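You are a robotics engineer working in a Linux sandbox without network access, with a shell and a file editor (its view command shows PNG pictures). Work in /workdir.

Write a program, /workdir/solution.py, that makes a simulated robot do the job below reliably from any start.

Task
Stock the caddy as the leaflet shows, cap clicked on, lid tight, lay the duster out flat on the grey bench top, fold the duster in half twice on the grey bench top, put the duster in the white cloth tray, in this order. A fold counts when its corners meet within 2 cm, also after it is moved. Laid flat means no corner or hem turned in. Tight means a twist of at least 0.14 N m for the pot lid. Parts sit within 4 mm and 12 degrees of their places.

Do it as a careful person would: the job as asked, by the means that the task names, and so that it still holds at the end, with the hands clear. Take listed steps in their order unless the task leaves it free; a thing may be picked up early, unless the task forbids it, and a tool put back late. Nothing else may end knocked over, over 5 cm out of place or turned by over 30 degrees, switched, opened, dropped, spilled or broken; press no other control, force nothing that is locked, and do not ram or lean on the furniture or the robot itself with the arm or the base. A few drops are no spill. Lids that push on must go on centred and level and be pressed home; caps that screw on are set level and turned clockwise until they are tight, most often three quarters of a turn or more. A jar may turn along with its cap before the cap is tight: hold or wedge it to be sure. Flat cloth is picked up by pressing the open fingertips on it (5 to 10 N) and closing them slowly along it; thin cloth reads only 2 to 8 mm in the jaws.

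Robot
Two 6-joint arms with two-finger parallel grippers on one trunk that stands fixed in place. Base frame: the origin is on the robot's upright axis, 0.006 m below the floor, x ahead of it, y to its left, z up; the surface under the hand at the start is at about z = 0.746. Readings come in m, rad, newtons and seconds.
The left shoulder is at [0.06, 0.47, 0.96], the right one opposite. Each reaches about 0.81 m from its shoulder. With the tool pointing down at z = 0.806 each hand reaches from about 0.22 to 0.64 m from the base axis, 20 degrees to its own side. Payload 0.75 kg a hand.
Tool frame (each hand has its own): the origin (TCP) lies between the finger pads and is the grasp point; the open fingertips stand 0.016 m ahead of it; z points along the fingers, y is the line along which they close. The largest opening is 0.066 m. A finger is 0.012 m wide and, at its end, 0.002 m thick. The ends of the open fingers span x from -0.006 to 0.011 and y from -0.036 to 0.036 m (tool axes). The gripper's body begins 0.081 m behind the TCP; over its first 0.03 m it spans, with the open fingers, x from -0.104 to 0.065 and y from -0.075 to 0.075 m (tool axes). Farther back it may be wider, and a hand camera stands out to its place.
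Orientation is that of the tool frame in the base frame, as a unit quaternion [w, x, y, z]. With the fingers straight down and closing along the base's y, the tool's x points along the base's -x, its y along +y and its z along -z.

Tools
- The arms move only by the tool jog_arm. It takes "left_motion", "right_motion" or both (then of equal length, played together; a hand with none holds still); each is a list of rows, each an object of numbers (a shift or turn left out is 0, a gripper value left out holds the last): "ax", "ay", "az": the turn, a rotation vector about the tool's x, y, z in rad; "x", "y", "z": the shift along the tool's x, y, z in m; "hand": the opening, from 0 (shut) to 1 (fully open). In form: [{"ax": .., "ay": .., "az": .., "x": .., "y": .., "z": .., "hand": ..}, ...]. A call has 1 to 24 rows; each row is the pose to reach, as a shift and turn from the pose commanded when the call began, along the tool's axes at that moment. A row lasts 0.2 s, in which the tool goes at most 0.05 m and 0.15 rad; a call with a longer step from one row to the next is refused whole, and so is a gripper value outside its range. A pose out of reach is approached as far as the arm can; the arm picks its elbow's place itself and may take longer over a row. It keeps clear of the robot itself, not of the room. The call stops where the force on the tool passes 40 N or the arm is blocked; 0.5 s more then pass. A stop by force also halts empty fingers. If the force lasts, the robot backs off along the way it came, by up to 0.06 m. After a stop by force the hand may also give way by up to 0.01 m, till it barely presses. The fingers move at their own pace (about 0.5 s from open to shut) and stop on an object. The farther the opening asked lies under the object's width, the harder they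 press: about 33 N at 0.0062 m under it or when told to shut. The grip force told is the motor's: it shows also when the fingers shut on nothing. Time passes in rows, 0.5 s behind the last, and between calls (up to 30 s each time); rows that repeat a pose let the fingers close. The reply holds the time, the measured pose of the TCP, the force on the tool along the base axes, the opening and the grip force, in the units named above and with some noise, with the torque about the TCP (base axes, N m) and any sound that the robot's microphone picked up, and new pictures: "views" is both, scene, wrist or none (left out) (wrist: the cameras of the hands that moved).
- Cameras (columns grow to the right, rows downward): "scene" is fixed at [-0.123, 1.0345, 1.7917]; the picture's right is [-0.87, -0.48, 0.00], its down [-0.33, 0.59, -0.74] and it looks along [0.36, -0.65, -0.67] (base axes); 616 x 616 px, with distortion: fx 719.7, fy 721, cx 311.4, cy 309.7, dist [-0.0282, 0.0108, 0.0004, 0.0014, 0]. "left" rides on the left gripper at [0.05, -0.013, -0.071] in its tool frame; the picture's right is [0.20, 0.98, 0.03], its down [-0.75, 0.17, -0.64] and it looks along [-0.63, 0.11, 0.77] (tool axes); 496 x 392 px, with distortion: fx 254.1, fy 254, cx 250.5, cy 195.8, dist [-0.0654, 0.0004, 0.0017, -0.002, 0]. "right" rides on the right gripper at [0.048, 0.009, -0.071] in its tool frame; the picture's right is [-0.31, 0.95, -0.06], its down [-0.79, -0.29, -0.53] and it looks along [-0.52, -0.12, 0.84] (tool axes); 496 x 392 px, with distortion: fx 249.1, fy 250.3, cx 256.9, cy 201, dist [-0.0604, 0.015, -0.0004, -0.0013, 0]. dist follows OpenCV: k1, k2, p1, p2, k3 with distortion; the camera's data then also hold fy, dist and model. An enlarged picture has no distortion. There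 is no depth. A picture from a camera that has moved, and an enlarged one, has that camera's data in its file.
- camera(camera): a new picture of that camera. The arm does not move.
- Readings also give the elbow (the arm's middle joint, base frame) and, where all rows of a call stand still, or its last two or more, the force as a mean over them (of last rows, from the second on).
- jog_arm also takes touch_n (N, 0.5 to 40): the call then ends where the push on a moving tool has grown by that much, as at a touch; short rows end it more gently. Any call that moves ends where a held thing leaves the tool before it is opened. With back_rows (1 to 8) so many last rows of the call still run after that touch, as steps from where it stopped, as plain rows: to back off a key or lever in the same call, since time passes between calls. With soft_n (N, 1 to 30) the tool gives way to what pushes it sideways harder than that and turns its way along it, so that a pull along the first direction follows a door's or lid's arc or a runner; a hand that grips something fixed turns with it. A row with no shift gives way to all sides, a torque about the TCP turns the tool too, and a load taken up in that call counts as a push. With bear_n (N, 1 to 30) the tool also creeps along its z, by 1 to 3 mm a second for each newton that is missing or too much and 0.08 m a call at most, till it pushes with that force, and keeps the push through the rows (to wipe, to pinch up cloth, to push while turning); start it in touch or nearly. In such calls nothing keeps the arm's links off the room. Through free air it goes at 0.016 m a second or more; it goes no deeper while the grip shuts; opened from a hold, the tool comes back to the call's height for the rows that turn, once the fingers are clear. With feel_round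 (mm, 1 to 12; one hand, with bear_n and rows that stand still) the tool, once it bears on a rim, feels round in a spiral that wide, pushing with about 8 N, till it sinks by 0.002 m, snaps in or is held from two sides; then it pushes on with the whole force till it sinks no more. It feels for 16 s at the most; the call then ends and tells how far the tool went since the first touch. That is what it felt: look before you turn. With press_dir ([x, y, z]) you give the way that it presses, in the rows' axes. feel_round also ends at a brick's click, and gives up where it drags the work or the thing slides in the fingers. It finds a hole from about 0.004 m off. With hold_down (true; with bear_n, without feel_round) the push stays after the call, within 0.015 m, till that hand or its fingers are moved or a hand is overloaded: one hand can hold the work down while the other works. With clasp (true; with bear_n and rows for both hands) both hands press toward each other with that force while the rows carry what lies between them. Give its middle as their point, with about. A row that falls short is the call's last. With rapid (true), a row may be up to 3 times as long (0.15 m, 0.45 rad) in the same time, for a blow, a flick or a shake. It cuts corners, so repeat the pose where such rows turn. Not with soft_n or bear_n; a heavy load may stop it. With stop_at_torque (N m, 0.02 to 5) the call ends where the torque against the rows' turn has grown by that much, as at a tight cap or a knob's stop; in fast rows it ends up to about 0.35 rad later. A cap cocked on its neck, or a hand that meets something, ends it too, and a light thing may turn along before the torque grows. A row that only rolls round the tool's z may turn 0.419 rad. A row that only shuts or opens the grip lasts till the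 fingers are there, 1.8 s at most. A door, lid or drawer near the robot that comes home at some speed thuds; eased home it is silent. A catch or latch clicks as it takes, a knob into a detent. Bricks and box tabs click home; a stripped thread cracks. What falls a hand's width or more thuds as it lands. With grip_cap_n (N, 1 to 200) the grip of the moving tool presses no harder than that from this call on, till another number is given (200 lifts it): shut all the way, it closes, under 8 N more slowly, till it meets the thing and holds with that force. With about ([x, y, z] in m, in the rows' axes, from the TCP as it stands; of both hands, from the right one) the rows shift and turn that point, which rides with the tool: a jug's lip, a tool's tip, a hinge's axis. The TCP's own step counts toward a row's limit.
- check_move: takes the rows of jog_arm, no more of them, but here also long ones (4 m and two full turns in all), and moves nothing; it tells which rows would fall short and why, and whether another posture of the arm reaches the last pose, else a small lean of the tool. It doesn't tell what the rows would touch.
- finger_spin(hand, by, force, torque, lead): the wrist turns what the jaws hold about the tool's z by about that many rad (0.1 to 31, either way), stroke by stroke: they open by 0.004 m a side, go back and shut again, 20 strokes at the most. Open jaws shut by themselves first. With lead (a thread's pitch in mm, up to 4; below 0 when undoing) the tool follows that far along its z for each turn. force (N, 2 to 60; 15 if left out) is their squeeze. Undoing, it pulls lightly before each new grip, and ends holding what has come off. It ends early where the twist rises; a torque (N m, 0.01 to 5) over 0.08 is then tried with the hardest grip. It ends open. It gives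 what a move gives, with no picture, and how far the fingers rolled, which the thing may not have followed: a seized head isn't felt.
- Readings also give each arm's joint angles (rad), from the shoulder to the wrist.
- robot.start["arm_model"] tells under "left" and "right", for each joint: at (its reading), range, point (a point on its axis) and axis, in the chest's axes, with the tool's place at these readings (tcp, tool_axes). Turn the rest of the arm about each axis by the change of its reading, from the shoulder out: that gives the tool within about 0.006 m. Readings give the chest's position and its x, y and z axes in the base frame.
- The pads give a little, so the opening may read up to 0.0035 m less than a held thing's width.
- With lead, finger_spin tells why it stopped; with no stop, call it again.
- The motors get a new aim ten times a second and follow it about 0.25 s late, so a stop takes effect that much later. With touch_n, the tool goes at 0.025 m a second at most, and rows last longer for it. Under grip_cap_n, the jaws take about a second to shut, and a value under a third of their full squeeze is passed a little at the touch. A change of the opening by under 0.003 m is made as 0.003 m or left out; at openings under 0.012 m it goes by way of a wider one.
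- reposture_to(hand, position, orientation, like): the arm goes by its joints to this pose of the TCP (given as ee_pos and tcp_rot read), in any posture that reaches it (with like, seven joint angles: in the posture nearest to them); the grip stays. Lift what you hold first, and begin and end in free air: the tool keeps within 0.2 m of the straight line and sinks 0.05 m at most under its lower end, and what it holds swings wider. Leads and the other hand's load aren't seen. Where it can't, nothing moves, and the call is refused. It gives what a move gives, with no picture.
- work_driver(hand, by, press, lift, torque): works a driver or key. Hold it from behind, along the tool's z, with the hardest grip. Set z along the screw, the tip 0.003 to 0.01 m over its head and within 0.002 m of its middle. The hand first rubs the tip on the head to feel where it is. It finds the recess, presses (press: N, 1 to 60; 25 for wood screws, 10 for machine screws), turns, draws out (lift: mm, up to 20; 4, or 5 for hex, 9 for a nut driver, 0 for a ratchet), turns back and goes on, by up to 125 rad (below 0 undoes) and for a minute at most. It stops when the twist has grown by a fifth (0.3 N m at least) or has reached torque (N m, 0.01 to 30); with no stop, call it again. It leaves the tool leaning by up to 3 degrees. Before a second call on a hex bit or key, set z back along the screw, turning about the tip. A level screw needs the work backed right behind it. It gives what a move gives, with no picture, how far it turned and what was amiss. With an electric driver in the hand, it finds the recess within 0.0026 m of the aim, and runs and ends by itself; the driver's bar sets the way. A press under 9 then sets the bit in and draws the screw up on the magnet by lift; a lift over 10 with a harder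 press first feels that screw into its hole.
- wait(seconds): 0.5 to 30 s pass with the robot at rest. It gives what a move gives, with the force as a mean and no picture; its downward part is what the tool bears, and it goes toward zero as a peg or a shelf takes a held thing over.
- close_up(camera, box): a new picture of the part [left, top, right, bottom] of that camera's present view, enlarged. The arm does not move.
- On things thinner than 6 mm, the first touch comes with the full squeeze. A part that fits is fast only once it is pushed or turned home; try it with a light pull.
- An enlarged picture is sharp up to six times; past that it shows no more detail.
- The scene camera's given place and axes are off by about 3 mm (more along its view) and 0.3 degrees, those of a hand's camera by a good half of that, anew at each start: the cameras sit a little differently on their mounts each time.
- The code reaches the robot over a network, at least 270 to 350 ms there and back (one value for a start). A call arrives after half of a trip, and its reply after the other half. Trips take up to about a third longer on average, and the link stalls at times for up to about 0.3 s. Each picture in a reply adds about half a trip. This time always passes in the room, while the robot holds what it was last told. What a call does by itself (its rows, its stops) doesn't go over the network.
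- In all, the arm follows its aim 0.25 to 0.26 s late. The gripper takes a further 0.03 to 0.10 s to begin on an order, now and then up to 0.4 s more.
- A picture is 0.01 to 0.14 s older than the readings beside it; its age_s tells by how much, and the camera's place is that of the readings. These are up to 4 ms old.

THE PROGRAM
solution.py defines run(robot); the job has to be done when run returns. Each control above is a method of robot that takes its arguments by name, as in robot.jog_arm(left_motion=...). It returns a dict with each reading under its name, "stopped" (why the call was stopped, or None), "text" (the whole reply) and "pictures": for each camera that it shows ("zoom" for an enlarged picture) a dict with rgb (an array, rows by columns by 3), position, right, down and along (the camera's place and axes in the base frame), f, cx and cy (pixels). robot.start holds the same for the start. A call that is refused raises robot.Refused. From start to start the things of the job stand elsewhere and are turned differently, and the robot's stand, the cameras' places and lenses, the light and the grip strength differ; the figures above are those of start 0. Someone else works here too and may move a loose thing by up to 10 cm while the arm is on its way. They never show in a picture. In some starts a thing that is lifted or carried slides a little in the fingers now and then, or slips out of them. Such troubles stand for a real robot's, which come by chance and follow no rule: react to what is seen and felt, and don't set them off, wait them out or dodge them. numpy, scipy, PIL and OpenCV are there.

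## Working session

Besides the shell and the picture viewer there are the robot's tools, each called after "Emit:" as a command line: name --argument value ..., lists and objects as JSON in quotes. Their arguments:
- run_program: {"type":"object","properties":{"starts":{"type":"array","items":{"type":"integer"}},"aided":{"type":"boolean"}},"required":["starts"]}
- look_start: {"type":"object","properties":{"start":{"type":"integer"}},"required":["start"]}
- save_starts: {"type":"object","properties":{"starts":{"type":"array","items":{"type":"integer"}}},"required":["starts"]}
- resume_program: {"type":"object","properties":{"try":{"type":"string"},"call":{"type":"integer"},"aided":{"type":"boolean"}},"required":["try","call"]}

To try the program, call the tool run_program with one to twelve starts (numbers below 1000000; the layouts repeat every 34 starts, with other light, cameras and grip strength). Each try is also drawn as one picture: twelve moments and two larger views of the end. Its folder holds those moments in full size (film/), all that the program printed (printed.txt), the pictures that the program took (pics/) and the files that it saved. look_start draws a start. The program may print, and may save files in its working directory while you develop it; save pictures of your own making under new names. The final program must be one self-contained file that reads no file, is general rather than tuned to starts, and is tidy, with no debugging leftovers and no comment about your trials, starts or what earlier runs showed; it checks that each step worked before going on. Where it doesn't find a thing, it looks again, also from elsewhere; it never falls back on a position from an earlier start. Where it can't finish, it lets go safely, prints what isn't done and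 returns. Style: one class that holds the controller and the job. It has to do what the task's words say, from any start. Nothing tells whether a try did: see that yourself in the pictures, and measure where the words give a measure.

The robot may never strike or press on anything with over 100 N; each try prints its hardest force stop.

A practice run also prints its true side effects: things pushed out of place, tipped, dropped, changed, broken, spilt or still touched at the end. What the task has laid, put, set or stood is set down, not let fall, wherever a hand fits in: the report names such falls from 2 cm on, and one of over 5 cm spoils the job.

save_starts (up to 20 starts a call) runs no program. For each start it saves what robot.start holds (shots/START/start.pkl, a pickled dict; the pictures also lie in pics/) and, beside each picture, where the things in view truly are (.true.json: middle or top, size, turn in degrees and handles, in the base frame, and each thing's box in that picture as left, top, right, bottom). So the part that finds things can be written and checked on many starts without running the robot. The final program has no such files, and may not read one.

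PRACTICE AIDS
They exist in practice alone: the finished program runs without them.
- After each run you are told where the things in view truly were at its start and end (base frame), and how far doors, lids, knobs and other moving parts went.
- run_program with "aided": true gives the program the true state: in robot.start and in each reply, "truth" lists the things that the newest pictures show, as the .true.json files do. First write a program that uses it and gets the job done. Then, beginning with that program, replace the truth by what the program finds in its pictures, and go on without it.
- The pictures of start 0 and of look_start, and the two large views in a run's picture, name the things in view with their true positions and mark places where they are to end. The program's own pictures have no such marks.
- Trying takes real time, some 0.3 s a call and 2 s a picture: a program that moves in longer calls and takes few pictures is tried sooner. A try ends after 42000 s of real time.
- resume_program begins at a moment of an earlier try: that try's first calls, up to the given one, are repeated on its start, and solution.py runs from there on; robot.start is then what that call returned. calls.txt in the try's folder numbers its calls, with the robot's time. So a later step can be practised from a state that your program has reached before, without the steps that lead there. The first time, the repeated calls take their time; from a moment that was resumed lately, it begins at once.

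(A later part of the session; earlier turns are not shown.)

View /workdir/tmp/o.png

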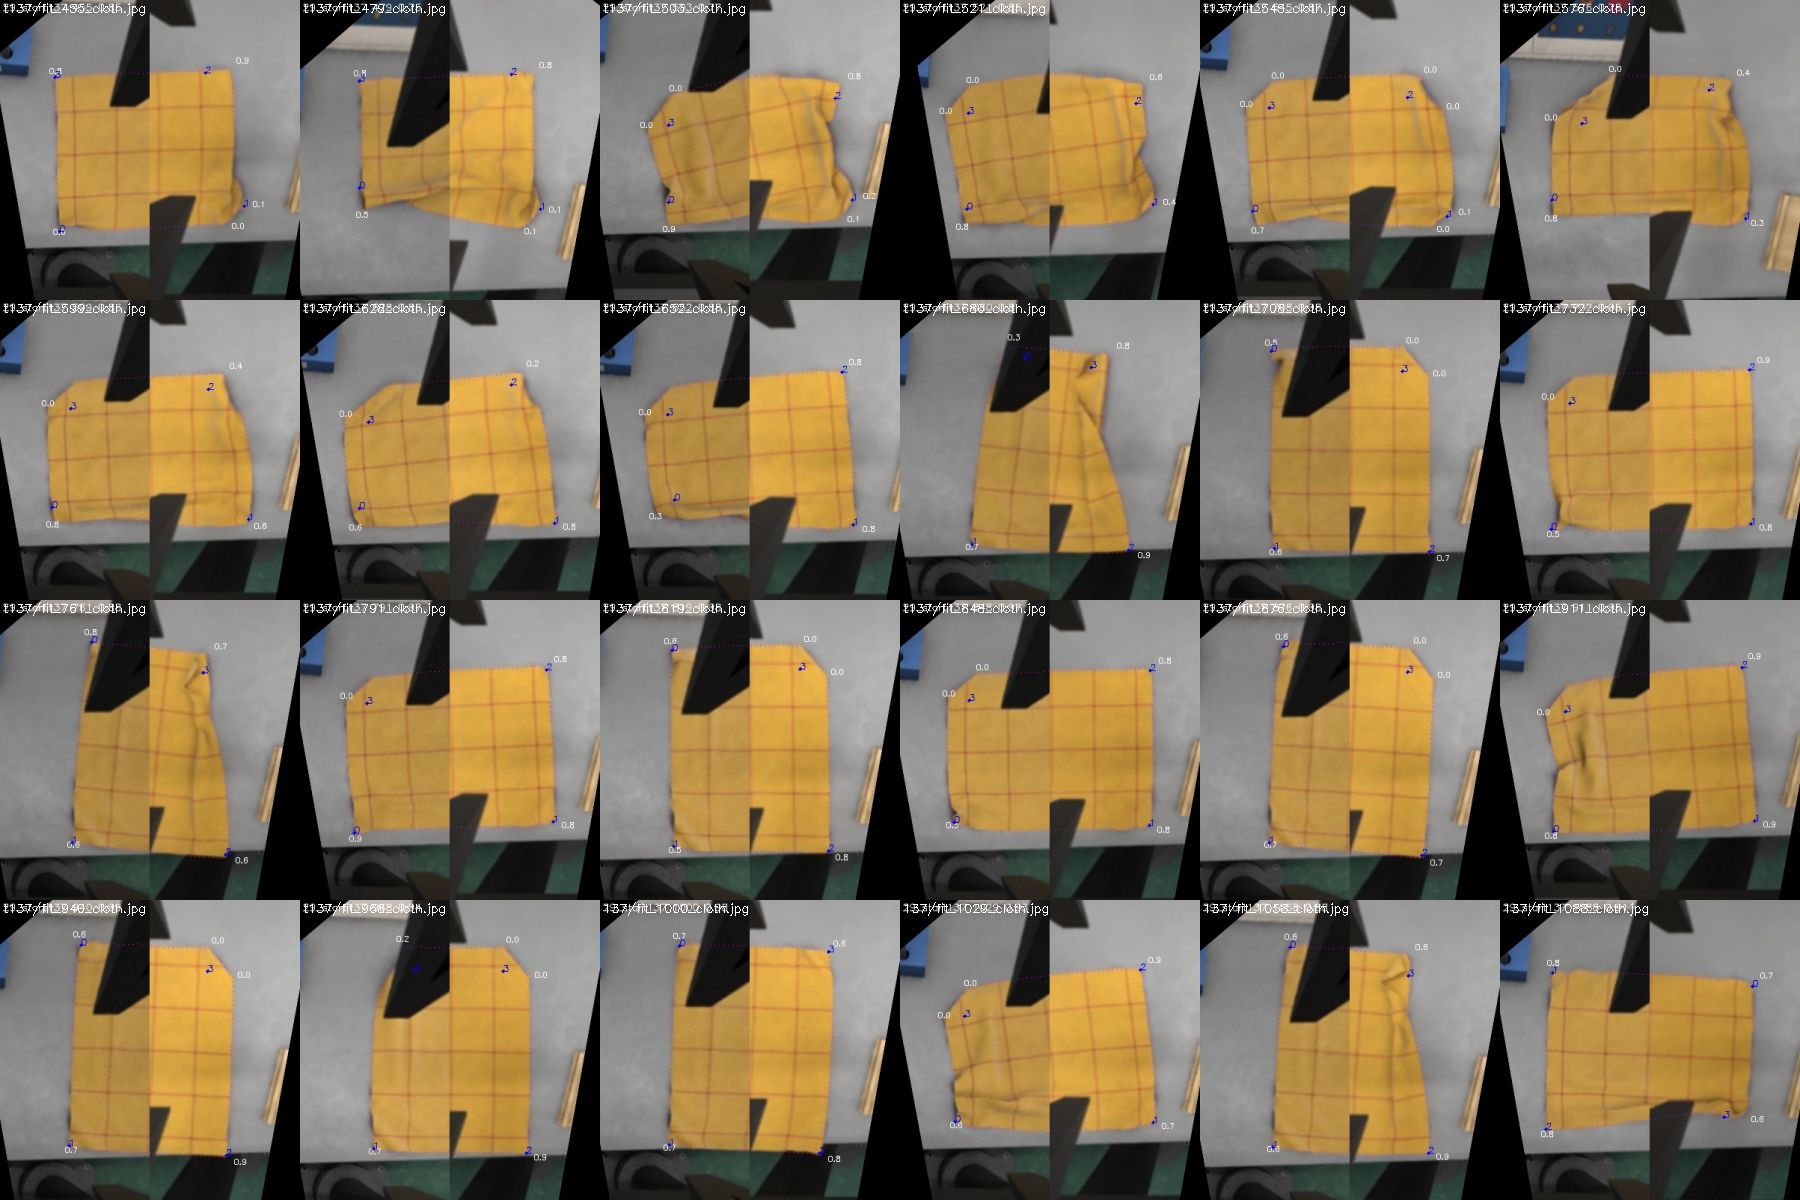

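```bash
cd /workdir && export PYTHONPATH=$PYTHONPATH:. && grep -E "SNAP (hanging|flung)|LAY" runs/129_start137/notes.txt | sed -n 25,52p | cut -c1-130; python tmp/show.py 4 450 129_start137:$(grep -E "SNAP (hanging|flung)" runs/129_start137/notes.txt | sed -n 21,36p | sed 's/^\[\([0-9]*\) .*/\1/' | paste -sd,)
```

```text
[669 1207.2]    SNAP hanging [[468, 142, 45], [466, 138, 350], [450, -47, 350], [489, -88, 70]] [0.0022, 0.0019] [358, 358]
[669 1207.2] LAY 0.354 False
[672 1211.9]    SNAP flung [[592, 35, 1], [519, 97, 211], [508, -87, 215], [634, -84, 33]] [0.0022, 0.0019] [219, 224]
[697 1259.5]    SNAP hanging [[462, 130, 42], [463, 140, 349], [460, -59, 340], [464, -85, 55]] [0.0022, 0.0022] [356, 356]
[697 1259.5] LAY 0.354 True
[700 1263.4]    SNAP flung [[627, 118, 2], [498, 97, 199], [500, -97, 193], [615, -95, 1]] [0.002, 0.0022] [206, 209]
[722 1304.0]    SNAP hanging [[462, 175, 355], [461, -102, 347], [465, -142, 121], [449, 158, 128]] [0.0024, 0.0022] [356, 359]
[722 1304.0] LAY 0.272 False
[725 1308.9]    SNAP flung [[457, 173, 141], [460, -101, 129], [580, -146, 5], [536, 168, 1]] [0.0024, 0.0022] [142, 140]
[750 1356.2]    SNAP hanging [[467, 146, 41], [469, 136, 348], [444, -46, 357], [489, -83, 68]] [0.0022, 0.0018] [359, 362]
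[750 1356.2] LAY 0.354 True
[753 1360.2]    SNAP flung [[646, 98, 9], [505, 96, 199], [484, -94, 207], [608, -86, 33]] [0.0022, 0.0018] [211, 211]
[781 1413.5]    SNAP hanging [[476, 167, 356], [464, -102, 350], [478, -123, 123], [447, 202, 149]] [0.0028, 0.0022] [362, 361]
[781 1413.5] LAY 0.272 False
[784 1418.4]    SNAP flung [[470, 164, 140], [460, -101, 133], [578, -119, 11], [508, 188, 4]] [0.0028, 0.0022] [146, 143]
[808 1464.8]    SNAP hanging [[466, 177, 48], [473, 135, 354], [462, -57, 349], [455, -62, 61]] [0.002, 0.002] [361, 360]
[808 1464.8] LAY 0.354 True
[811 1468.8]    SNAP flung [[644, 127, 11], [506, 92, 205], [499, -96, 201], [595, -95, 4]] [0.002, 0.002] [213, 212]
[838 1520.5]    SNAP hanging [[479, 184, 371], [464, -99, 347], [473, -138, 122], [436, 187, 155]] [0.0025, 0.0022] [361, 358]
[838 1520.5] LAY 0.272 False
[841 1525.4]    SNAP flung [[475, 182, 153], [458, -98, 131], [579, -133, 7], [502, 174, 4]] [0.0025, 0.0022] [142, 142]
[865 1571.2]    SNAP hanging [[483, 151, 42], [478, 138, 347], [464, -57, 352], [464, -85, 68]] [0.0023, 0.002] [358, 363]
[865 1571.2] LAY 0.354 True
[868 1575.1]    SNAP flung [[654, 97, 13], [509, 93, 199], [499, -98, 200], [614, -107, 3]] [0.0023, 0.002] [211, 210]
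[901 1636.7]    SNAP hanging [[451, 160, 347], [456, -90, 348], [472, -87, 117], [468, 162, 161]] [0.0023, 0.0022] [366, 357]
[901 1636.7] LAY 0.272 False
[904 1641.6]    SNAP flung [[448, 156, 131], [455, -91, 132], [571, -99, 9], [492, 174, 4]] [0.0023, 0.0022] [148, 140]
[929 1689.5]    SNAP hanging [[489, 150, 36], [472, 141, 345], [460, -62, 354], [465, -90, 66]] [0.0022, 0.0026] [356, 364]
```

View /workdir/tmp/o.png

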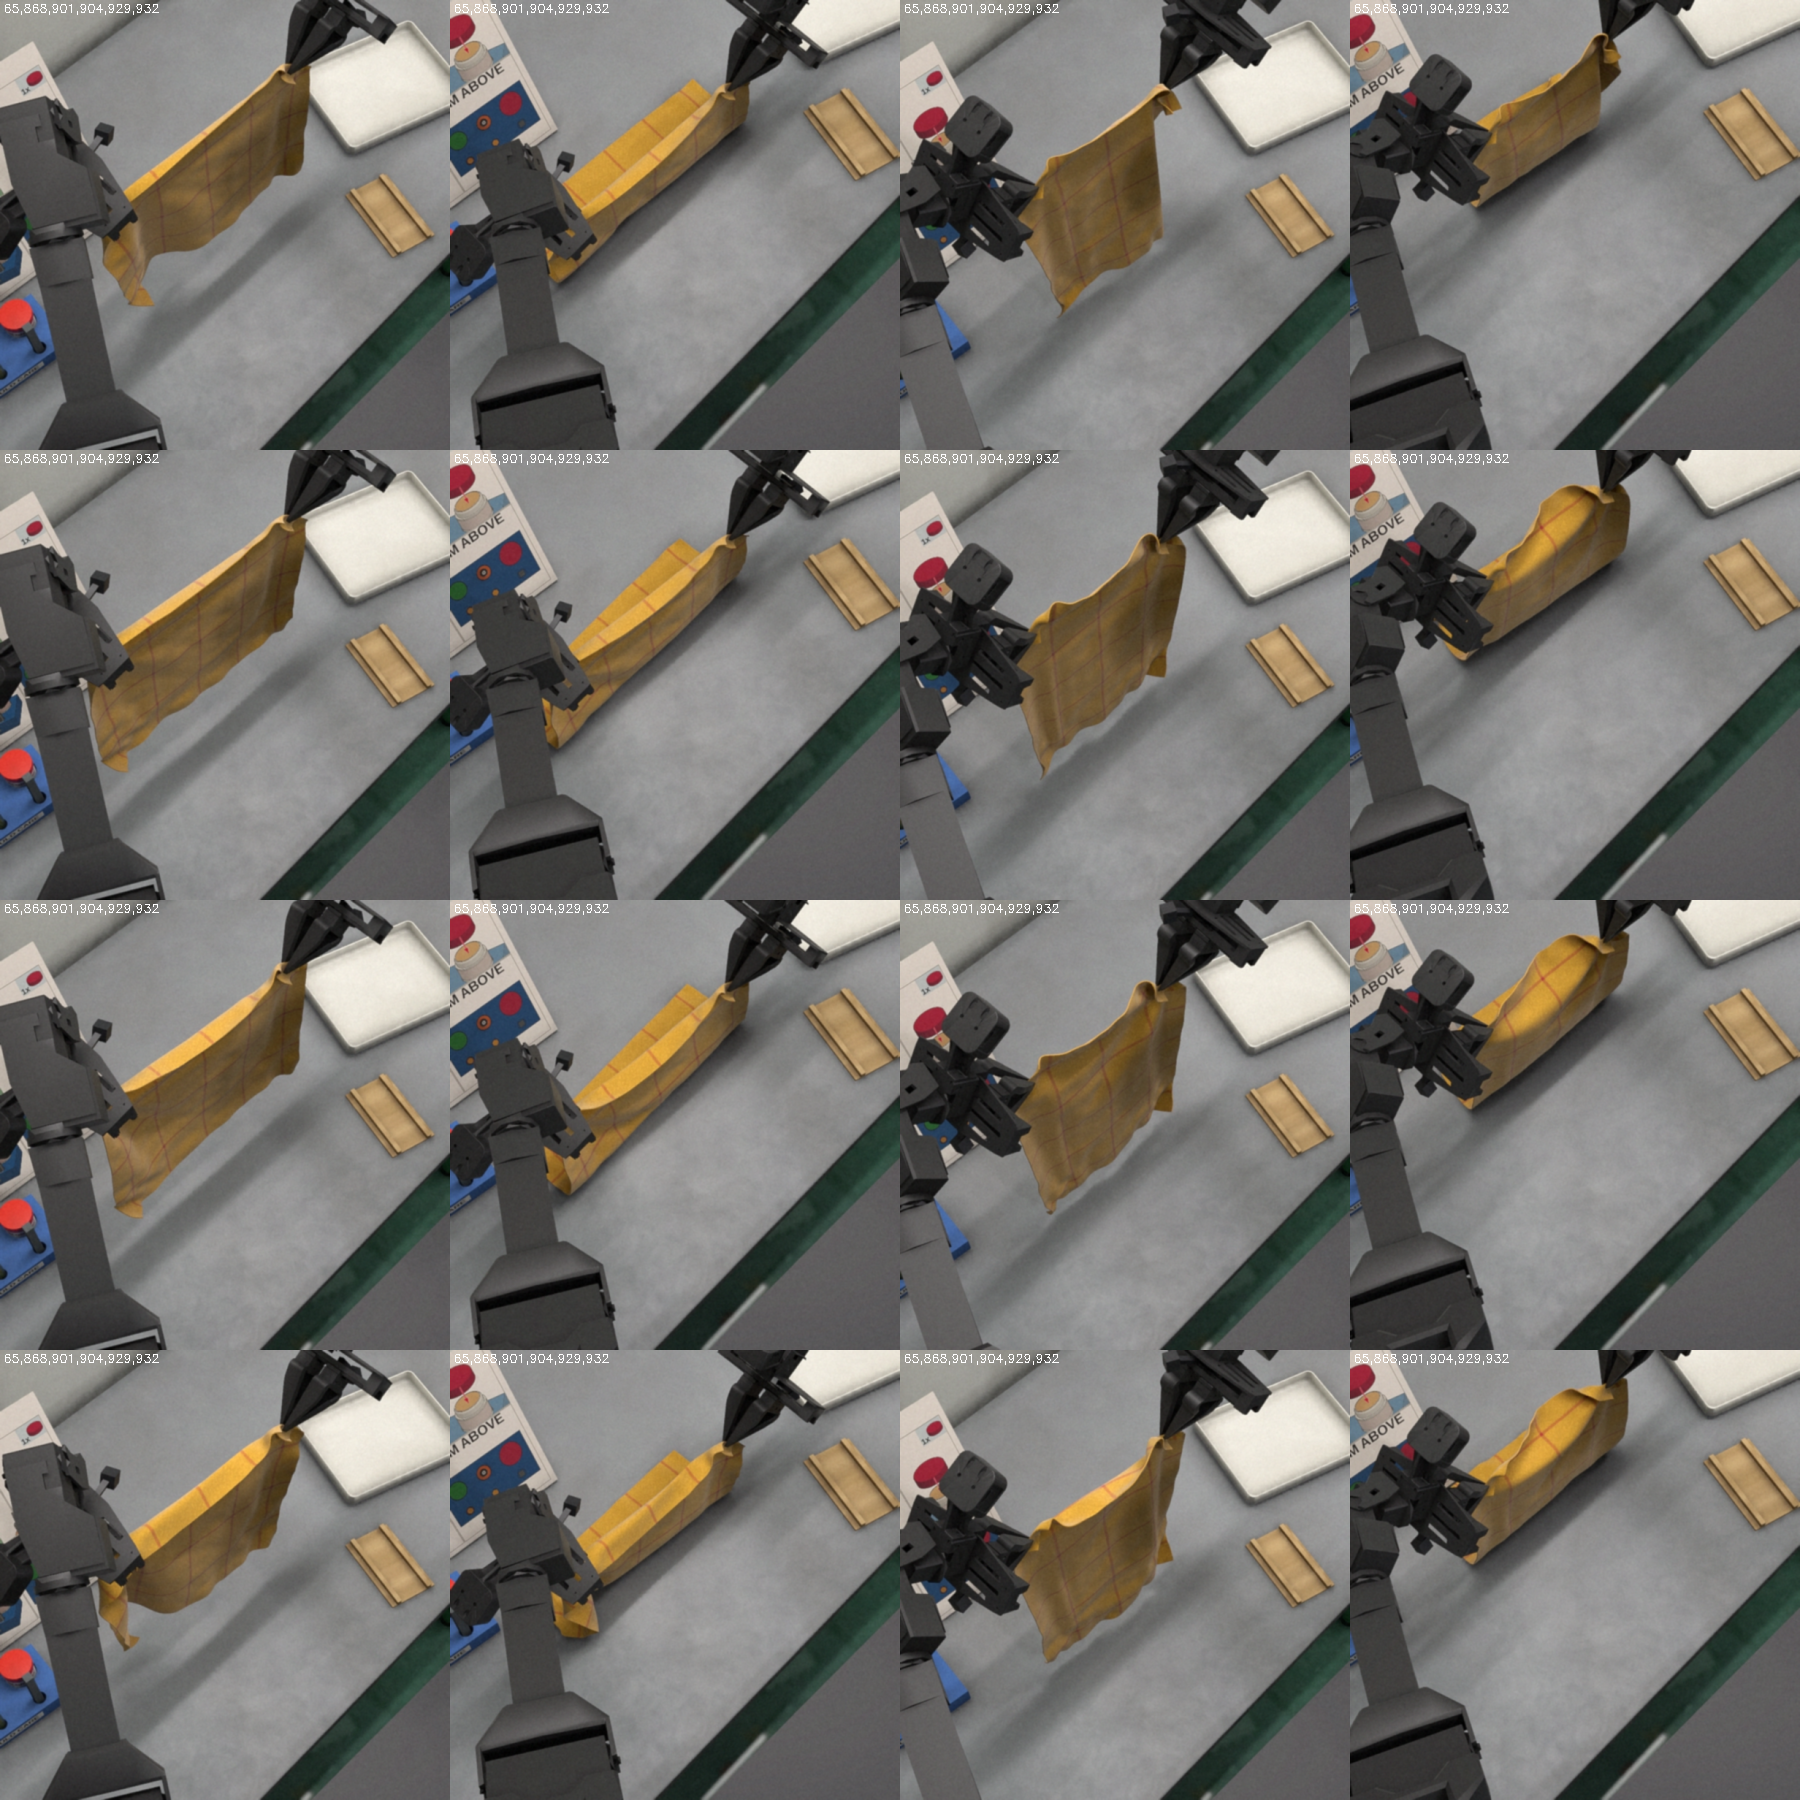

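```bash
cd /workdir && cat > tmp/tuck.py <<'E'
import glob,re,numpy as np,collections
C=collections.defaultdict(list)
def short(o):
    o=np.array(o,float)[:,:2];d=lambda a,b:np.linalg.norm(o[a%4]-o[b%4]);nom=[357,272,357,272]
    s=[nom[i]-d(i,i+1) for i in range(4)];dg=[449-d(i,i+2) for i in range(4)]
    return [min(s[i],s[i-1],dg[i]/1.6) for i in range(4)]
for d in sorted(glob.glob('runs/1[0-2][0-9]_start*')):
    try:T=open(d+'/notes.txt').read().split('\n')
    except: continue
    prev=None;held=None;streak=[0]*4
    for l in T:
        m=re.search(r'(\[\[.*?\]\])',l)
        if '] cloth area' in l and m:
            o=eval(m[1]);s=short(o);op=float(re.search(r'\| \(([\d.]+)',l)[1])
            if prev and held and prev[1]>.9:
                for i in range(4):
                    if prev[0][i]>14: streak[i]+=1;C[held[i],'held' if held[i] else kind,min(streak[i],2)].append((s[i]<9,d[5:8]+':'+d[14:]+':'+l[1:l.index(' ')]))
                    else: streak[i]=0;C[held[i],'held' if held[i] else kind,0].append((s[i]<9,''))
            prev=(s,op);held=None
        if 'SNAP hanging' in l and m: held=[p[2]>260 for p in eval(m[1])]
        if '] LAY' in l: kind=l.split('LAY')[1]
for k in sorted(C): print(k,sum(a for a,_ in C[k]),len(C[k]),[('+' if a else '-')+b for a,b in C[k]] if k[0] and k[2] else '')
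E
python tmp/tuck.py; python dev/show.py rim_corners ring_depth rim_box
```

```text
(False, ' 0.272 False', 0) 30 35 
(False, ' 0.272 False', 1) 0 1 
(False, ' 0.272 False', 2) 0 3 
(False, ' 0.272 True', 0) 34 35 
(False, ' 0.272 True', 1) 5 6 
(False, ' 0.272 True', 2) 0 1 
(False, ' 0.354 False', 0) 6 7 
(False, ' 0.354 False', 2) 0 1 
(False, ' 0.354 True', 0) 7 7 
(False, ' 0.354 True', 1) 0 2 
(False, ' 0.354 True', 2) 1 5 
(True, 'held', 0) 91 101 
def rim_corners(rim):
    """The corners of a cloth's rim: tip, the ways of the rim before and after it, how square it is."""
    def spot(offset):
        return np.roll(rim, -offset, 0)

    def opening(before, after):
        return np.arctan2(np.cross(after, before)[:, 2], (after * before).sum(1)) % (2 * np.pi)

    sharp = opening(spot(-9) - rim, spot(9) - rim) + opening(spot(-20) - rim, spot(20) - rim)
    before, after = unit(spot(-32) - spot(-4)), unit(spot(32) - spot(4))
    crooked = np.max([length(np.cross(spot(way * offset) - spot(way * 4), side))
                      for way, side in ((-1, before), (1, after)) for offset in range(0, 32, 4)], 0)
    square = np.exp(-((opening(before, after) - np.pi / 2) / 0.35) ** 2 - (crooked / 0.007) ** 2)
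    tips = np.flatnonzero((sharp == ndimage.minimum_filter1d(sharp, 25, mode="wrap")) & (sharp < 5.2))
    return [(rim[i], before[i], after[i], square[i]) for i in tips]
def ring_depth(ring, points):
    """How far points lie inside a closed line."""
    return np.array([cv2.pointPolygonTest(ring[:, :2].astype(np.float32), point[:2].tolist(), True) for point in points])
def rim_box(rim):
    """The four-sided figure whose sides run along most of a rim, anticlockwise, a long side first."""
    box = np.c_[cv2.boxPoints(cv2.minAreaRect(rim[:, :2].astype(np.float32))), np.full(4, rim[0, 2])]
    box = box[::1 if ring_area(box) > 0 else -1]
    nearest = segment_gap(rim[:, None], box, np.roll(box, -1, 0)).argmin(1)
    lines = []
    for side in range(4):
        points = np.vstack([rim[nearest == side], box[side], box[(side + 1) % 4]])
        dx, dy, x, y = cv2.fitLine(1000 * points[:, :2].astype(np.float32), cv2.DIST_HUBER, 0, 0.01, 0.001).ravel()
        lines.append([dy, -dx, (dx * y - dy * x) / 1000])
    meets = np.cross(np.roll(lines, 1, 0), lines)
    box[:, :2] = meets[:, :2] / meets[:, 2:]
    return np.roll(box, int(length(box[1] - box[0]) < length(box[2] - box[1])), 0)
```

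```bash
cd /workdir && python tmp/seq.py '12[4-8]_*' | sed 's/\*.* sw>.*/*/' | cut -c1-420; cat tmp/seq.py | head -30
```

```text
124_start86 
125_start86 >728:100/3*
126_start102 >428:30/272 p>437:52/218 p>446:60/180 lX>472:58/200 lSf>496:95/60 fS>521:94/85 rLf>545:98/19
126_start103 >426:29/277 p>435:47/218 p>444:59/219 nL>477:95/41 fLf>502:99/4*
126_start104 >410:27/268 p>419:37/247 p>429:46/244 p>438:60/251 nS>464:74/117 nLf>489:95/17 nL>513:96/18 nLf>536:96/21
126_start105 >423:30/276 p>432:46/225 p>441:64/216 nX>470:27/348 p>479:30/308 p>488:34/309 nSf>509:86/109 fS>533:98/4* lLf>557:98/13
126_start106 >372:36/248 p>382:49/196 p>391:66/183 p>401:84/152 fS>427:76/130 nLf>457:85/104 nX>478:38/239 p>487:42/234 p>496:43/221 p>505:51/164 nLf>532:92/53
126_start107 >464:32/256
126_start108 
126_start109 >455:31/238 p>464:56/220 p>473:69/193 nX>501:77/134 lSf>526:99/14 lL>559:27/303 p>568:29/314 p>577:29/311 p>586:29/308 p>595:30/306
126_start110 >585:33/267 p>594:58/190 p>603:65/191 nL>629:84/65 p>639:82/60 p>649:81/66 p>659:89/63 nLf>684:97/12 nL>708:100/5*
126_start111 >380:28/277 p>389:47/259 p>399:51/252 nL>433:98/16 >501:51/267 sw>511:51/267 >561:25/439 >567:25/439 >578:26/439 >591:26/439
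126_start112 >430:28/292 p>439:40/220 p>449:52/233 nX>472:28/426 pX>481:28/426 pX>490:28/426 p>499:30/422 p>513:32/417 nLf>551:29/414 p>560:30/425
126_start113 >416:30/282 p>425:57/181 p>434:63/182 nL>461:85/115 nSf>490:88/114 fL>520:99/13 >570:52/267 sw>580:51/266 >630:25/443 >636:25/443 >646:26/444 >659:27/443
128_start114 >539:27/286 p>548:44/245 p>557:57/232 nL>584:87/53 fLf>609:98/6*
128_start115 
128_start116 >407:24/286 p>416:49/240 p>425:52/238 p>434:55/242 nS>459:76/124 lSf>492:99/8* lL>528:98/54 nLf>561:97/58 nL>595:98/53 nLf>628:97/55
128_start117 >434:30/281 p>443:43/204 p>452:55/209 nL>479:92/76 nLf>503:100/6*
128_start118 >489:30/296 p>498:61/166 p>507:72/152 nS>539:75/143 nLf>564:97/28 fL>600:98/7*
128_start119 >380:28/280 p>389:49/257 p>398:60/258 nS>432:92/61 fLf>467:98/11 >518:51/265 sw>528:51/268 XX>550:49/268 XX>572:48/268 XX>594:47/268 lL>625:48/229
128_start120 >482:29/267 p>492:53/191 p>501:56/183 nL>534:93/63 rSf>564:94/58 fS>592:99/10*
128_start121 
128_start122 >412:25/298 p>421:39/244 p>430:56/250 nL>461:95/20 fLf>491:99/7*
128_start123 >407:27/292 p>416:47/276 p>425:55/276 nL>462:92/26 fLf>497:96/17 fL>528:98/15 nLf>561:97/16 nL>590:98/6*
128_start124 
128_start125 >432:27/267 p>441:36/260 p>450:49/274 nL>478:100/5*
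"""seq.py RUNGLOB: actions and true states"""
import sys,glob,re,numpy as np
for g in sys.argv[1:]:
  for r in sorted(glob.glob('runs/'+g)):
    out=[];act=''
    for l in open(r+'/notes.txt'):
        if ' LAY ' in l: act+=('S' if '0.354' in l else 'L')+('f' if 'True' in l else '')
        elif ' grips ' in l and l.strip().endswith('True'):
            v=[float(x) for x in re.findall(r'-?\d+\.\d*',l.split('grips')[1])[:4]];d=np.subtract(v[2:],v[:2]);act+='n' if d[1]<-abs(d[0]) else 'f' if d[1]>abs(d[0]) else 'l' if d[0]<0 else 'r'
        elif 'SMOOTH' in l: act+='sm'
        elif 'PULL' in l: act+='p'
        elif 'SWIVEL' in l: act+='sw'
        elif 'BRUSH' in l: act+='br'
        elif 'FAILED fold' in l: act+='X'
        elif ' cloth area' in l and '[[' in l:
            o=float(re.search(r'\| \(([\d.]+)',l)[1]);c=np.array(eval(re.search(r'\[\[.*\]\]',l)[0]),float)
            s=np.linalg.norm(np.roll(c,-1,0)-c,axis=1);d=np.linalg.norm(c[:2]-c[2:],axis=1);n=[354,272]*2
            e=min((s-n).min(),(d-446.4).min())
            out.append(f"{act}>{l[1:].split()[0]}:{o*100:.0f}/{-e:.0f}"+('*' if e>-10 and o>.96 else ''));act=''
    print(r[5:],' '.join(out))
```

```bash
cd /workdir && export PYTHONPATH=$PYTHONPATH:. && cat tmp/y5.py && cat > tmp/z1.py <<'E'
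STATE='/workdir/runs/129_start134/state_780_seen.pkl'
def experiment(j):
    def where():
        rim=j.see_duster();f=j.frame_of(rim,j.place['duster'][:3,0]);out=-unit(f[:3,0]+f[:3,1]);box=rim_box(rim)
        return rim,box[(box@out).argmax()],out
    h='left'
    for inset,width,force,up in ((.042,.034,2.,.005),(.042,.046,4.,.004),(.01,0.,6.,.003)):
        rim,tip,out=where()
        s=j.take_aim({h:j.stances(h,tip-inset*out,out)[0][1][0]},rim);s=j.raised(s,up)
        j.touch_down(s,0.0,.03);j.snap('on',tip);j.peek(h)
        j.stroke(s,np.r_[0,np.linspace(0,width,7),width,width],force,{h:out});j.snap('out',tip);j.peek(h)
        j.sweep([j.raised(s,.07,{h:out},width/2)],touching=False);j.snap('off',tip)
    j.see_duster()
E
python build.py tmp/z1.py; ls runs/129_start134/state_*
```

```text
MARKS=('117_',)
def experiment(j):
    V['limit']=2700
    if j.seated:
        S=list(j.steps());j.steps=lambda:S[-3 if j.site is not None else -4:]
        j.mark=lambda n,m=j.mark:(j.__dict__.pop('steps',0),j.__dict__.pop('mark',0),m(n))
    j.work()
UNKNOWN in_tool
unused: {'work'} set()
runs/129_start134/state_102_part.pkl
runs/129_start134/state_124_part.pkl
runs/129_start134/state_155_part.pkl
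runs/129_start134/state_175_part.pkl
runs/129_start134/state_358_tight.pkl
runs/129_start134/state_411_part.pkl
runs/129_start134/state_444_part.pkl
runs/129_start134/state_477_stocked.pkl
runs/129_start134/state_498_site.pkl
runs/129_start134/state_502_seen.pkl
runs/129_start134/state_514_seen.pkl
runs/129_start134/state_523_seen.pkl
runs/129_start134/state_554_seen.pkl
runs/129_start134/state_578_seen.pkl
runs/129_start134/state_59_cal.pkl
runs/129_start134/state_608_seen.pkl
runs/129_start134/state_637_seen.pkl
runs/129_start134/state_660_seen.pkl
runs/129_start134/state_721_seen.pkl
runs/129_start134/state_731_seen.pkl
runs/129_start134/state_780_folded.pkl
runs/129_start134/state_780_seen.pkl
runs/129_start134/state_809_away.pkl
runs/129_start134/state_80_part.pkl
runs/129_start134/state_844_end.pkl
```

Emit:
resume_program --try "129_start134" --call 780 --aided true

```text
start 134: the program ran to its end; ended at 1505 s after 45 calls; force stops 0; side effects: none; picture: runs/130_start134/film.png
truly, at the start (base frame, m): care caddy middle [0.564, 0.157, 0.755], turned -100.0 degrees; spray can middle [0.378, -0.09, 0.791], turned -135.0 degrees; grease pot middle [0.428, 0.02, 0.766], turned -89.0 degrees; oil bottle middle [0.458, 0.362, 0.79], turned -167.0 degrees; wire brush middle [0.394, -0.372, 0.759], turned 80.0 degrees; brass rod middle [0.351, -0.396, 0.755], turned 87.0 degrees; polishing stone middle [0.306, -0.393, 0.755], turned 87.0 degrees; can cap middle [0.29, 0.068, 0.754], turned 97.0 degrees; pot lid middle [0.585, 0.389, 0.747], turned 87.0 degrees; duster middle [0.531, -0.197, 0.757], its own corners [[0.493, -0.127, 0.741], [0.422, -0.215, 0.741], [0.615, -0.23, 0.741], [0.652, -0.13, 0.755]], 30% lying open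; grey bench top top [0.596, -0.145, 0.74], turned -90.0 degrees; white cloth tray top [0.618, -0.476, 0.744], turned -112.0 degrees; tool rest middle [0.363, -0.343, 0.746], turned -93.0 degrees; cloth tray middle [0.618, -0.476, 0.753], turned -112.0 degrees
truly, at the end (base frame, m): care caddy middle [0.541, 0.314, 0.755], turned -75.0 degrees; spray can middle [0.542, 0.38, 0.798], turned -97.0 degrees; grease pot middle [0.574, 0.262, 0.773], turned -163.0 degrees; oil bottle middle [0.558, 0.323, 0.797], turned 78.0 degrees; wire brush middle [0.494, 0.368, 0.803], turned 3.0 degrees; brass rod middle [0.509, 0.311, 0.802], turned -37.0 degrees; polishing stone middle [0.525, 0.25, 0.797], turned 14.0 degrees; can cap middle [0.542, 0.38, 0.841], turned 127.0 degrees; pot lid middle [0.574, 0.262, 0.797], turned -94.0 degrees; duster middle [0.54, -0.003, 0.745], its own corners [[0.601, 0.085, 0.749], [0.615, 0.073, 0.743], [0.613, 0.078, 0.741], [0.603, 0.07, 0.764]], 27% lying open; grey bench top top [0.596, -0.145, 0.74], turned -90.0 degrees; white cloth tray top [0.618, -0.476, 0.744], turned -112.0 degrees; tool rest middle [0.36, -0.343, 0.746], turned -93.0 degrees; leaflet middle [0.759, 0.193, 0.873], turned -87.0 degrees; cloth tray middle [0.618, -0.476, 0.753], turned -112.0 degrees
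```

```bash
cd /workdir && export PYTHONPATH=$PYTHONPATH:.; cut -c1-200 runs/130_start134/notes.txt | grep -v "SNAP left"; python tmp/show.py 5 360 130_start134:$(grep -E "SNAP" runs/130_start134/notes.txt | sed 's/^\[\([0-9]*\) .*/\1/' | paste -sd,)
```

```text
[783 1443.6] cloth area 0.274 sides [176. 147. 182. 152.] dent 10 | (0.27, 22) [[575, 34, 15], [587, 23, 3], [587, 28, 1], [579, 20, 20]] ('GAP', [15, 5, 20, 22, 19, 19])
[785 1448.3] aim left [ 6.2  -8.19] 0.8886
[788 1452.8]    SNAP on [[577, 33, 9], [589, 23, 3], [588, 27, 1], [581, 18, 17]] [0.0, 0.066] [9, 313]
[791 1456.5]    SNAP out [[590, 55, 10], [602, 44, 3], [602, 48, 1], [593, 39, 19]] [0.0342, 0.066] [8, 313]
[794 1459.5]    SNAP off [[589, 58, 11], [602, 46, 3], [601, 50, 1], [591, 43, 23]] [0.0345, 0.066] [65, 313]
[797 1463.8] cloth area 0.273 sides [178. 145. 182. 151.] dent 8 | (0.27, 23) [[589, 58, 11], [602, 46, 3], [601, 50, 1], [591, 43, 23]] ('GAP', [19, 4, 19, 25, 17, 23])
[799 1468.5] aim left [ 4.87 -4.81] 0.7377
[802 1473.2]    SNAP on [[591, 56, 8], [603, 45, 3], [602, 49, 1], [594, 42, 18]] [0.0, 0.066] [9, 314]
[805 1476.9]    SNAP out [[605, 83, 8], [619, 72, 2], [617, 76, 1], [609, 68, 18]] [0.0456, 0.066] [8, 314]
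[808 1479.9]    SNAP off [[604, 86, 9], [618, 74, 3], [616, 79, 1], [606, 71, 24]] [0.0459, 0.066] [63, 314]
[811 1484.0] cloth area 0.273 sides [179. 146. 182. 149.] dent 8 | (0.27, 24) [[604, 86, 9], [618, 74, 3], [616, 79, 1], [606, 71, 24]] ('GAP', [21, 5, 19, 26, 16, 24])
[813 1488.7] aim left [ 0.38 -1.23] 0.4424
[816 1493.2]    SNAP on [[603, 86, 1], [618, 74, 2], [616, 79, 1], [605, 70, 26]] [0.0, 0.066] [5, 315]
[819 1496.9]    SNAP out [[603, 86, 1], [618, 74, 2], [616, 79, 1], [605, 70, 26]] [0.0, 0.066] [4, 315]
[822 1499.9]    SNAP off [[604, 86, 9], [618, 74, 3], [616, 79, 1], [606, 71, 24]] [0.0, 0.066] [65, 315]
[825 1504.0] cloth area 0.274 sides [179. 145. 183. 150.] dent 8 | (0.27, 24) [[604, 86, 9], [618, 74, 3], [616, 79, 1], [606, 71, 24]] ('GAP', [21, 5, 19, 26, 16, 24])
```

View /workdir/tmp/o.png

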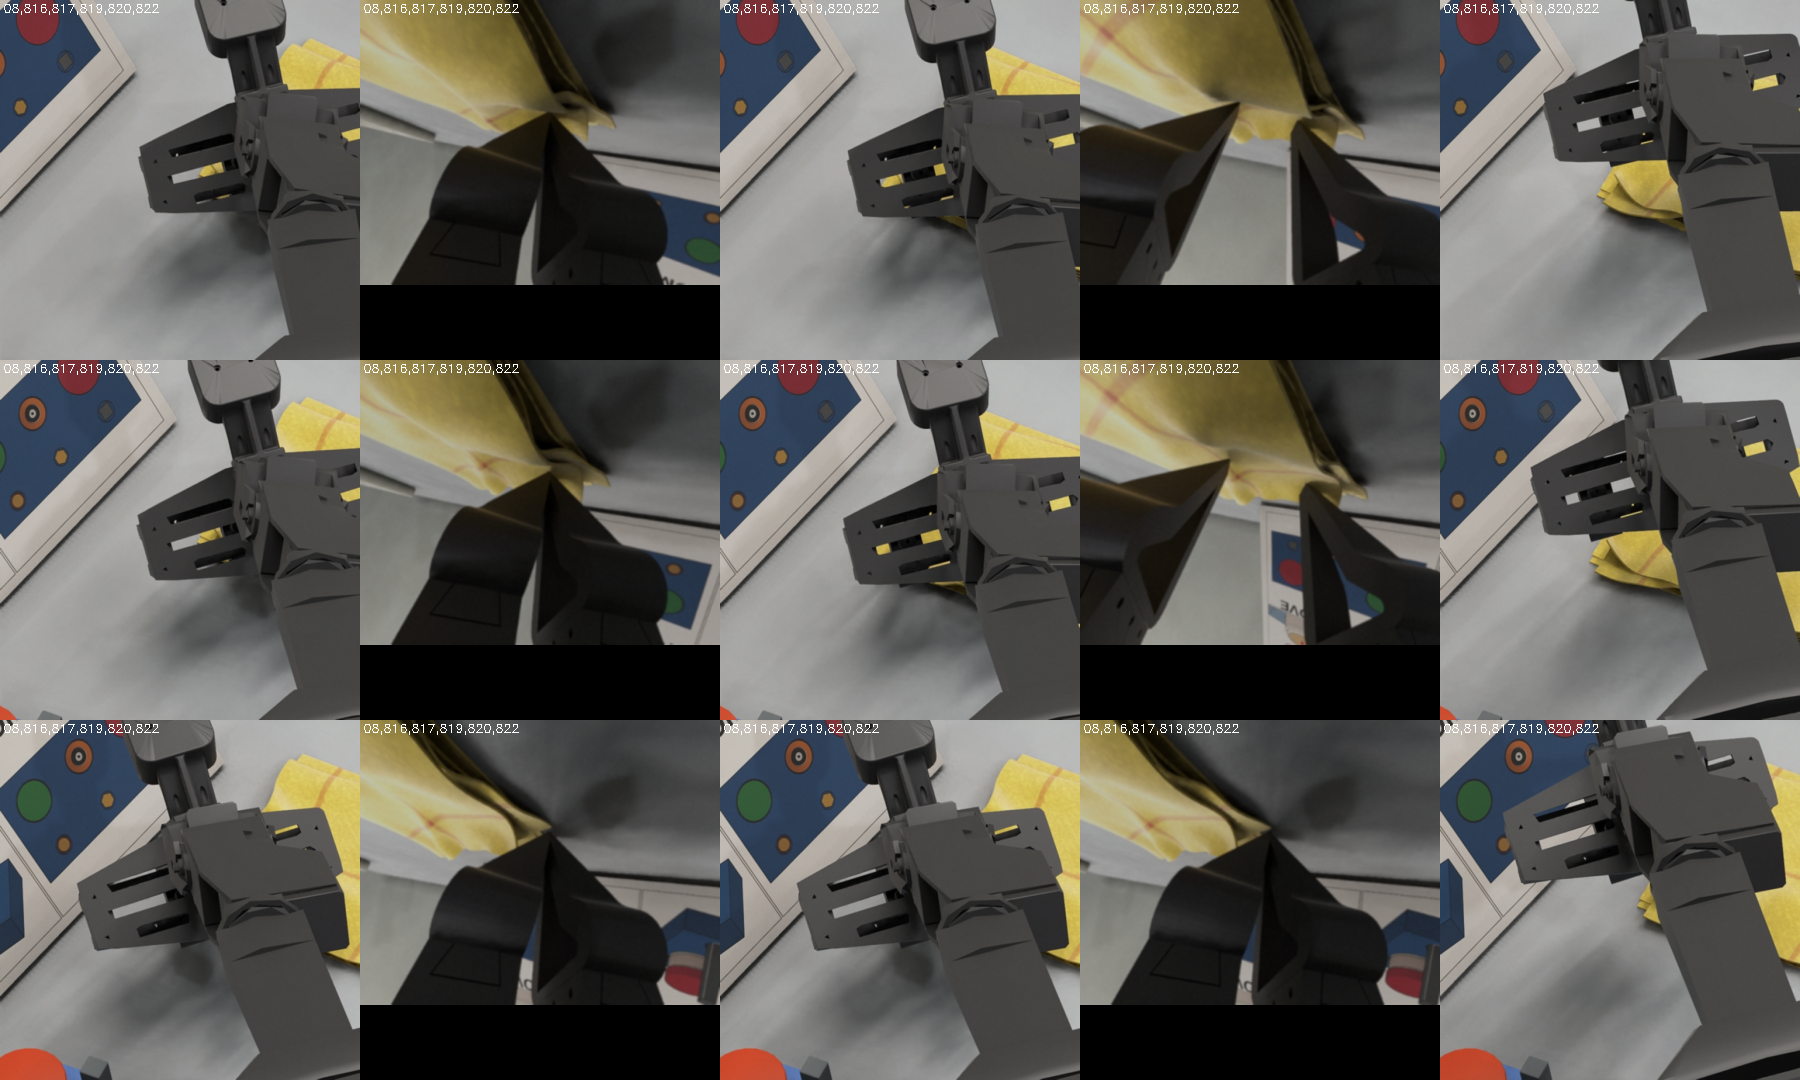

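```bash
cd /workdir && grep -ln "turned_over" -r src_bak_* tmp/*.py | head; grep -n "def \(smooth\|brush\|turn_over\|untuck\)" -r src_bak_* tmp/*.py | head -20; grep -h -B3 -A12 "turned_over" $(grep -ln "turned_over" -r src_bak_*/70_cloth.py tmp/*.py | tail -1) | cut -c1-170 | head -70
```

```text
src_bak_093/30_control.py
src_bak_093/70_cloth.py
tmp/k3.py
src_bak_093/70_cloth.py:267:    def smooth(self, rim, goal):
tmp/w4.py:10:def smooth(self, corner, outward):
    def over(s):
        c=s.site[:3,3];s.go({h:s.outlook(h,c-.185*SENSE[h]*EY,.4,SENSE[h]*np.pi/2-bearing(c-.185*SENSE[h]*EY-SHOULDER[h])) for h in HANDS},{})
def trial(r,name,f):
    j=state(r,'site');del j.note;j.__class__=Dry;j.__dict__.update(hangs=1,pulls=0,smoothed=[],turned_over=False,random=np.random.default_rng(0));j.w=dict(jump=0,room=9,c
    try: j.over();f(j);j.over();e=''
    except Exception as x: e=repr(x)[:50]
    w=j.w
    if e or w['jump']>.4 or w['room']<-.08 or w['clear']<.005 or w['gap']<.015 or w['low']<0 or len(sys.argv)<3: print(r,name,{k:round(float(v),3) for k,v in w.items()},e
def lay(j,k,turned,over,fold=False):
    c=carry(j.site@pose(about_z(np.pi/2*turned),turned*np.array([.02,np.clip(-j.site[1,3],-.04,.04),0])),box_corners(DUSTER_SIZE)[:4]);rim=even_ring(c);C=rim_corners(rim)
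    H=[(a,b) for a,b in zip(C,C[1:]+C[:1])];h=max(H,key=lambda h:unit(np.cross(UP,h[1][0]-h[0][0]))@heading(k*np.pi/2));j.hems=lambda *a:[h];j.full=length(h[0][0]-h[1][0]
    j.fold_lengthwise(rim) if fold else j.spread(rim)
    if j.pulls: raise KeyError('pull')
if __name__=='__main__':
  for r in sys.argv[1:]:
    for k in range(4):
```

```bash
cd /workdir && grep -h -B6 -A6 "turned_over" src_bak_093/70_cloth.py | cut -c1-170 | head -60; sed -n 267,292p src_bak_093/70_cloth.py | cut -c1-170; ls runs | sed -n '/^09[0-5]/p' | tr '\n' ' '; python tmp/seq.py '09[2-3]_*' | cut -c1-300
```

```text
        if not grips:
            return
        over = over or (not self.hangs and V.get('over', False))  #D
        self.folds, self.hangs, self.pulls, self.smoothed = 0, self.hangs + 1, 0, []
        span = self.hang(rim, *grips)
        depth = DUSTER_SIZE[int(span < 0.26)]
        self.turned_over = over = grips[2] > 0 if span < 0.26 else over and abs(sum(grips[1].values())[0]) > 1.0
        if over:
            self.hem = grips[0], {hand: -way for hand, way in grips[1].items()}, -grips[2]
        self.note('LAY', depth, over)  #D
        self.lay_hem(self.hem_line(depth), span, [
            (depth + 0.035, depth + 0.01, 1, -0.15), (depth - 0.015, depth - 0.047, 1, -0.15), (0.17, 0.16, 1),
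            (0.09, 0.08, 0.85, 0.18), (0.025, 0.055, 0.6, 0.18)], 0.05 * over)

    def flatten(self, rim):
        """Take the next step toward a flat duster: stroke out a flaw that has not been tried yet, or spread it anew."""
        nearly = ring_area(rim) > (0.8 if self.turned_over else 0.93) * DUSTER_SIZE[:2].prod()
        if nearly and len(self.smoothed) < 4:
            box = rim_box(rim)
            outline = carry(self.frame_of(rim, box[2] - box[1]), even_ring(box_corners(DUSTER_SIZE)[:4]))
            flaw = outline[ring_depth(rim, outline).argmin()]
            if all(length(flaw - tried) > 0.06 for tried in self.smoothed):
                self.smoothed.append(flaw)
                return self.smooth(rim, flaw)
        self.spread(rim, nearly and self.hangs > 1 and not self.turned_over)

    # ------------------------------------------------------------ folding

    @staticmethod
    def lies_square(rim, folds):
        """Whether a rim is that of the duster with so many folds, with no corner or side dented."""
    def smooth(self, rim, goal):
        """Hold the duster down with one hand, and stroke it out toward a place with the other."""
        way = unit(goal - rim.mean(0))
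        line = goal - np.outer(np.arange(0, 0.28, 0.004), way)
        line = line[ring_depth(rim, line) > 0.012]
        start, pin, options = line[10], line[-1], []
        for hand in HANDS:
            pair = self.pair_up({hand: self.stances(hand, start, ANY_WAY, [pose(np.eye(3), goal - start)]),
                                 OTHER[hand]: self.stances(OTHER[hand], pin, ANY_WAY, [np.eye(4)])})
            options += [(*pair, hand)] if pair else []
        if not options:
            raise RuntimeError("the duster is out of reach")
        _, stances, hand = max(options, key=lambda option: option[0])
        self.note('SMOOTH', hand, start[:2], goal[:2], pin[:2])  #D
        self.hover_over(self.raised(stances, 0.08), 0.012)
        self.touch_down(stances, 0.012)
        pin = {OTHER[hand]: stances.pop(OTHER[hand])}
        self.press([pin] * 3, 0.012, 7.0)
        self.rub(stances, stances[hand], shifted(stances[hand], goal - start), 0.012, 2.5)
        self.sweep([self.raised(pin, 0.07)], touching=False)

    @staticmethod
    def corner_hold(hand, tips, outward, way, hanging, twist=0.0):
        """The orientation of a hand that has pinched a corner along its diagonal, as the duster lies (0) or hangs (1).

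        The hem leads along a way.  A twist above zero tightens the hem, one below zero the duster's side.
092_start145 092_start77 092_start9 093_start10 093_start12 093_start13 093_start14 093_start2 093_start26 093_start28 093_start30 093_start32 093_start33 093_start5 093_start6 094_start35 094_start37 094_start38 094_start41 094_start42 094_start45 094_start49 094_start50 094_start51 094_start52 094_start53 094_start54 095_start35 095_start37 095_start38 095_start41 095_start42 095_start45 095_start49 095_start50 095_start51 095_start52 095_start53 095_start54 092_start145 
092_start77 
092_start9 
093_start10 >410:28/293 p>419:39/212 p>428:65/153 p>437:75/108 lS>461:91/62 nS>484:92/62 nS>507:92/61 nS>530:91/64 nS>552:92/62 nS>575:91/63 nS>597:92/62 nS>619:92/62 rX>637:51/259 pX>646:51/259 rXX>658:51/259 nS>680:91/60 nX>697:45/343 fSf>721:83/143 sm>733:78/124 rL>759:96/31 sm>771:95/27 nLf>800:
093_start12 >391:27/286 p>400:43/198 p>409:58/191 nX>427:53/275 lS>449:97/57 sm>461:92/65 lL>494:95/89 sm>506:91/74 rS>540:96/59 sm>552:90/71 lL>574:96/68 sm>586:90/75 rS>620:96/61 sm>632:90/66 lX>651:42/224 lS>675:93/128 sm>687:90/130 nS>710:89/167 nS>731:82/234 lS>759:97/98
093_start13 >401:26/297 p>410:49/237 p>419:60/226 nL>446:95/51 sm>458:95/48 rS>482:98/32 sm>494:95/31 sm>506:94/35 rL>530:100/20 sm>542:96/27 nLf>567:96/62 sm>579:92/34 sm>591:94/45 rS>613:100/17 sm>625:97/18 r>660:52/258 sw>670:52/258 >713:27/416 >719:27/416 >728:27/416 >737:27/416 >750:26/421
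093_start14 >431:24/286 p>440:50/246 nS>465:83/87 lS>499:89/62 lL>521:88/59 p>530:87/62 p>539:85/78 lS>562:93/59 fSf>587:99/72 sm>599:94/36 sm>611:94/37 p>620:93/45 rL>643:98/20 sm>655:99/23 nLf>679:97/77 sm>691:94/33 sm>703:92/53 sm>715:92/31 sm>727:95/37 lS>751:99/25 sm>763:97/24 sm>775:91/40 lL>7
093_start2 >410:27/269 p>419:43/250 p>428:51/251 nLf>457:88/89 X>463:88/89 nL>490:99/8* sm>502:96/18 nLf>526:88/74 sm>538:83/75 sm>550:84/69 sm>562:85/66 nL>585:94/55 sm>597:92/40 p>606:86/72 p>615:78/134 lS>647:99/30 sm>659:90/37 p>668:86/91 p>677:83/130 fX>695:48/281 nS>716:96/81 sm>728:90/81 p>73
093_start26 
093_start28 >402:28/278 p>411:38/225 p>421:51/236 nL>456:81/92 lS>480:92/59 nS>503:91/61 nS>525:92/61 nS>548:91/62 nS>571:92/62 nS>594:92/60 nS>617:92/61 nS>640:92/60 nS>663:91/62 nS>686:91/63 nS>709:92/62 nS>732:92/62
093_start30 >413:32/274 p>422:73/153 lS>445:98/10 sm>457:95/17 sm>469:94/22 sm>481:96/14 p>490:95/19 p>499:93/41 rL>522:98/38 sm>534:97/35 fLf>558:98/49 sm>570:97/60 sm>582:94/28 rS>606:98/18 sm>618:97/24 sm>630:92/36 rL>653:99/15 sm>665:99/18 nLf>698:91/116 sm>710:88/111 sm>722:91/88 sm>734:94/97 s
093_start32 >498:30/287 p>507:41/222 p>516:60/180 nL>543:89/77 p>552:86/82 p>561:83/88 p>570:88/83 nL>592:90/59 p>601:89/59 p>610:86/59 p>619:93/59 sm>631:87/64 nL>655:93/92 sm>667:92/61 p>676:89/60 p>685:84/86 rS>713:92/59 sm>725:89/62 p>734:89/91 p>743:86/136 p>752:89/60 p>761:84/74 p>770:93/57 sm
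093_start33 >461:32/306 p>470:40/213 p>479:56/184 p>488:59/161 p>497:69/124 nX>523:70/115 lS>547:90/57 nS>570:92/56 nS>593:91/58 nS>615:92/59 nS>638:92/60 nS>660:91/62 nX>680:30/306 p>689:30/308 p>698:30/286 p>707:30/286 p>716:31/286 p>725:31/290 p>734:31/287 p>743:31/291 p>752:33/288 nL>778:91/88 p
093_start5 >509:32/256 p>519:46/217 p>528:65/158 nL>564:73/180 p>573:70/180 p>582:66/184 fSf>606:94/53 sm>618:91/25 sm>630:95/13 p>639:89/56 sm>651:94/24 p>660:90/61 lS>687:98/6* sm>699:98/8* rL>727:99/7* sm>739:97/11 nLf>763:97/43 sm>775:96/46 p>784:93/59 sm>796:90/42 lX>816:52/209 pXX>829:52/209 p
093_start6 >430:24/311 p>439:47/193 p>448:59/155 nLf>476:97/32 sm>488:92/45 sm>500:92/48 p>509:90/58 sm>521:93/19 sm>533:96/19 lS>561:98/16 sm>573:97/22 p>582:92/51 rL>614:98/46 sm>626:97/48 nLf>651:88/90 sm>663:92/49 sm>675:92/44 rS>698:97/28 sm>710:98/22 p>719:97/29 p>728:96/31 p>737:97/29 rL>764:
```

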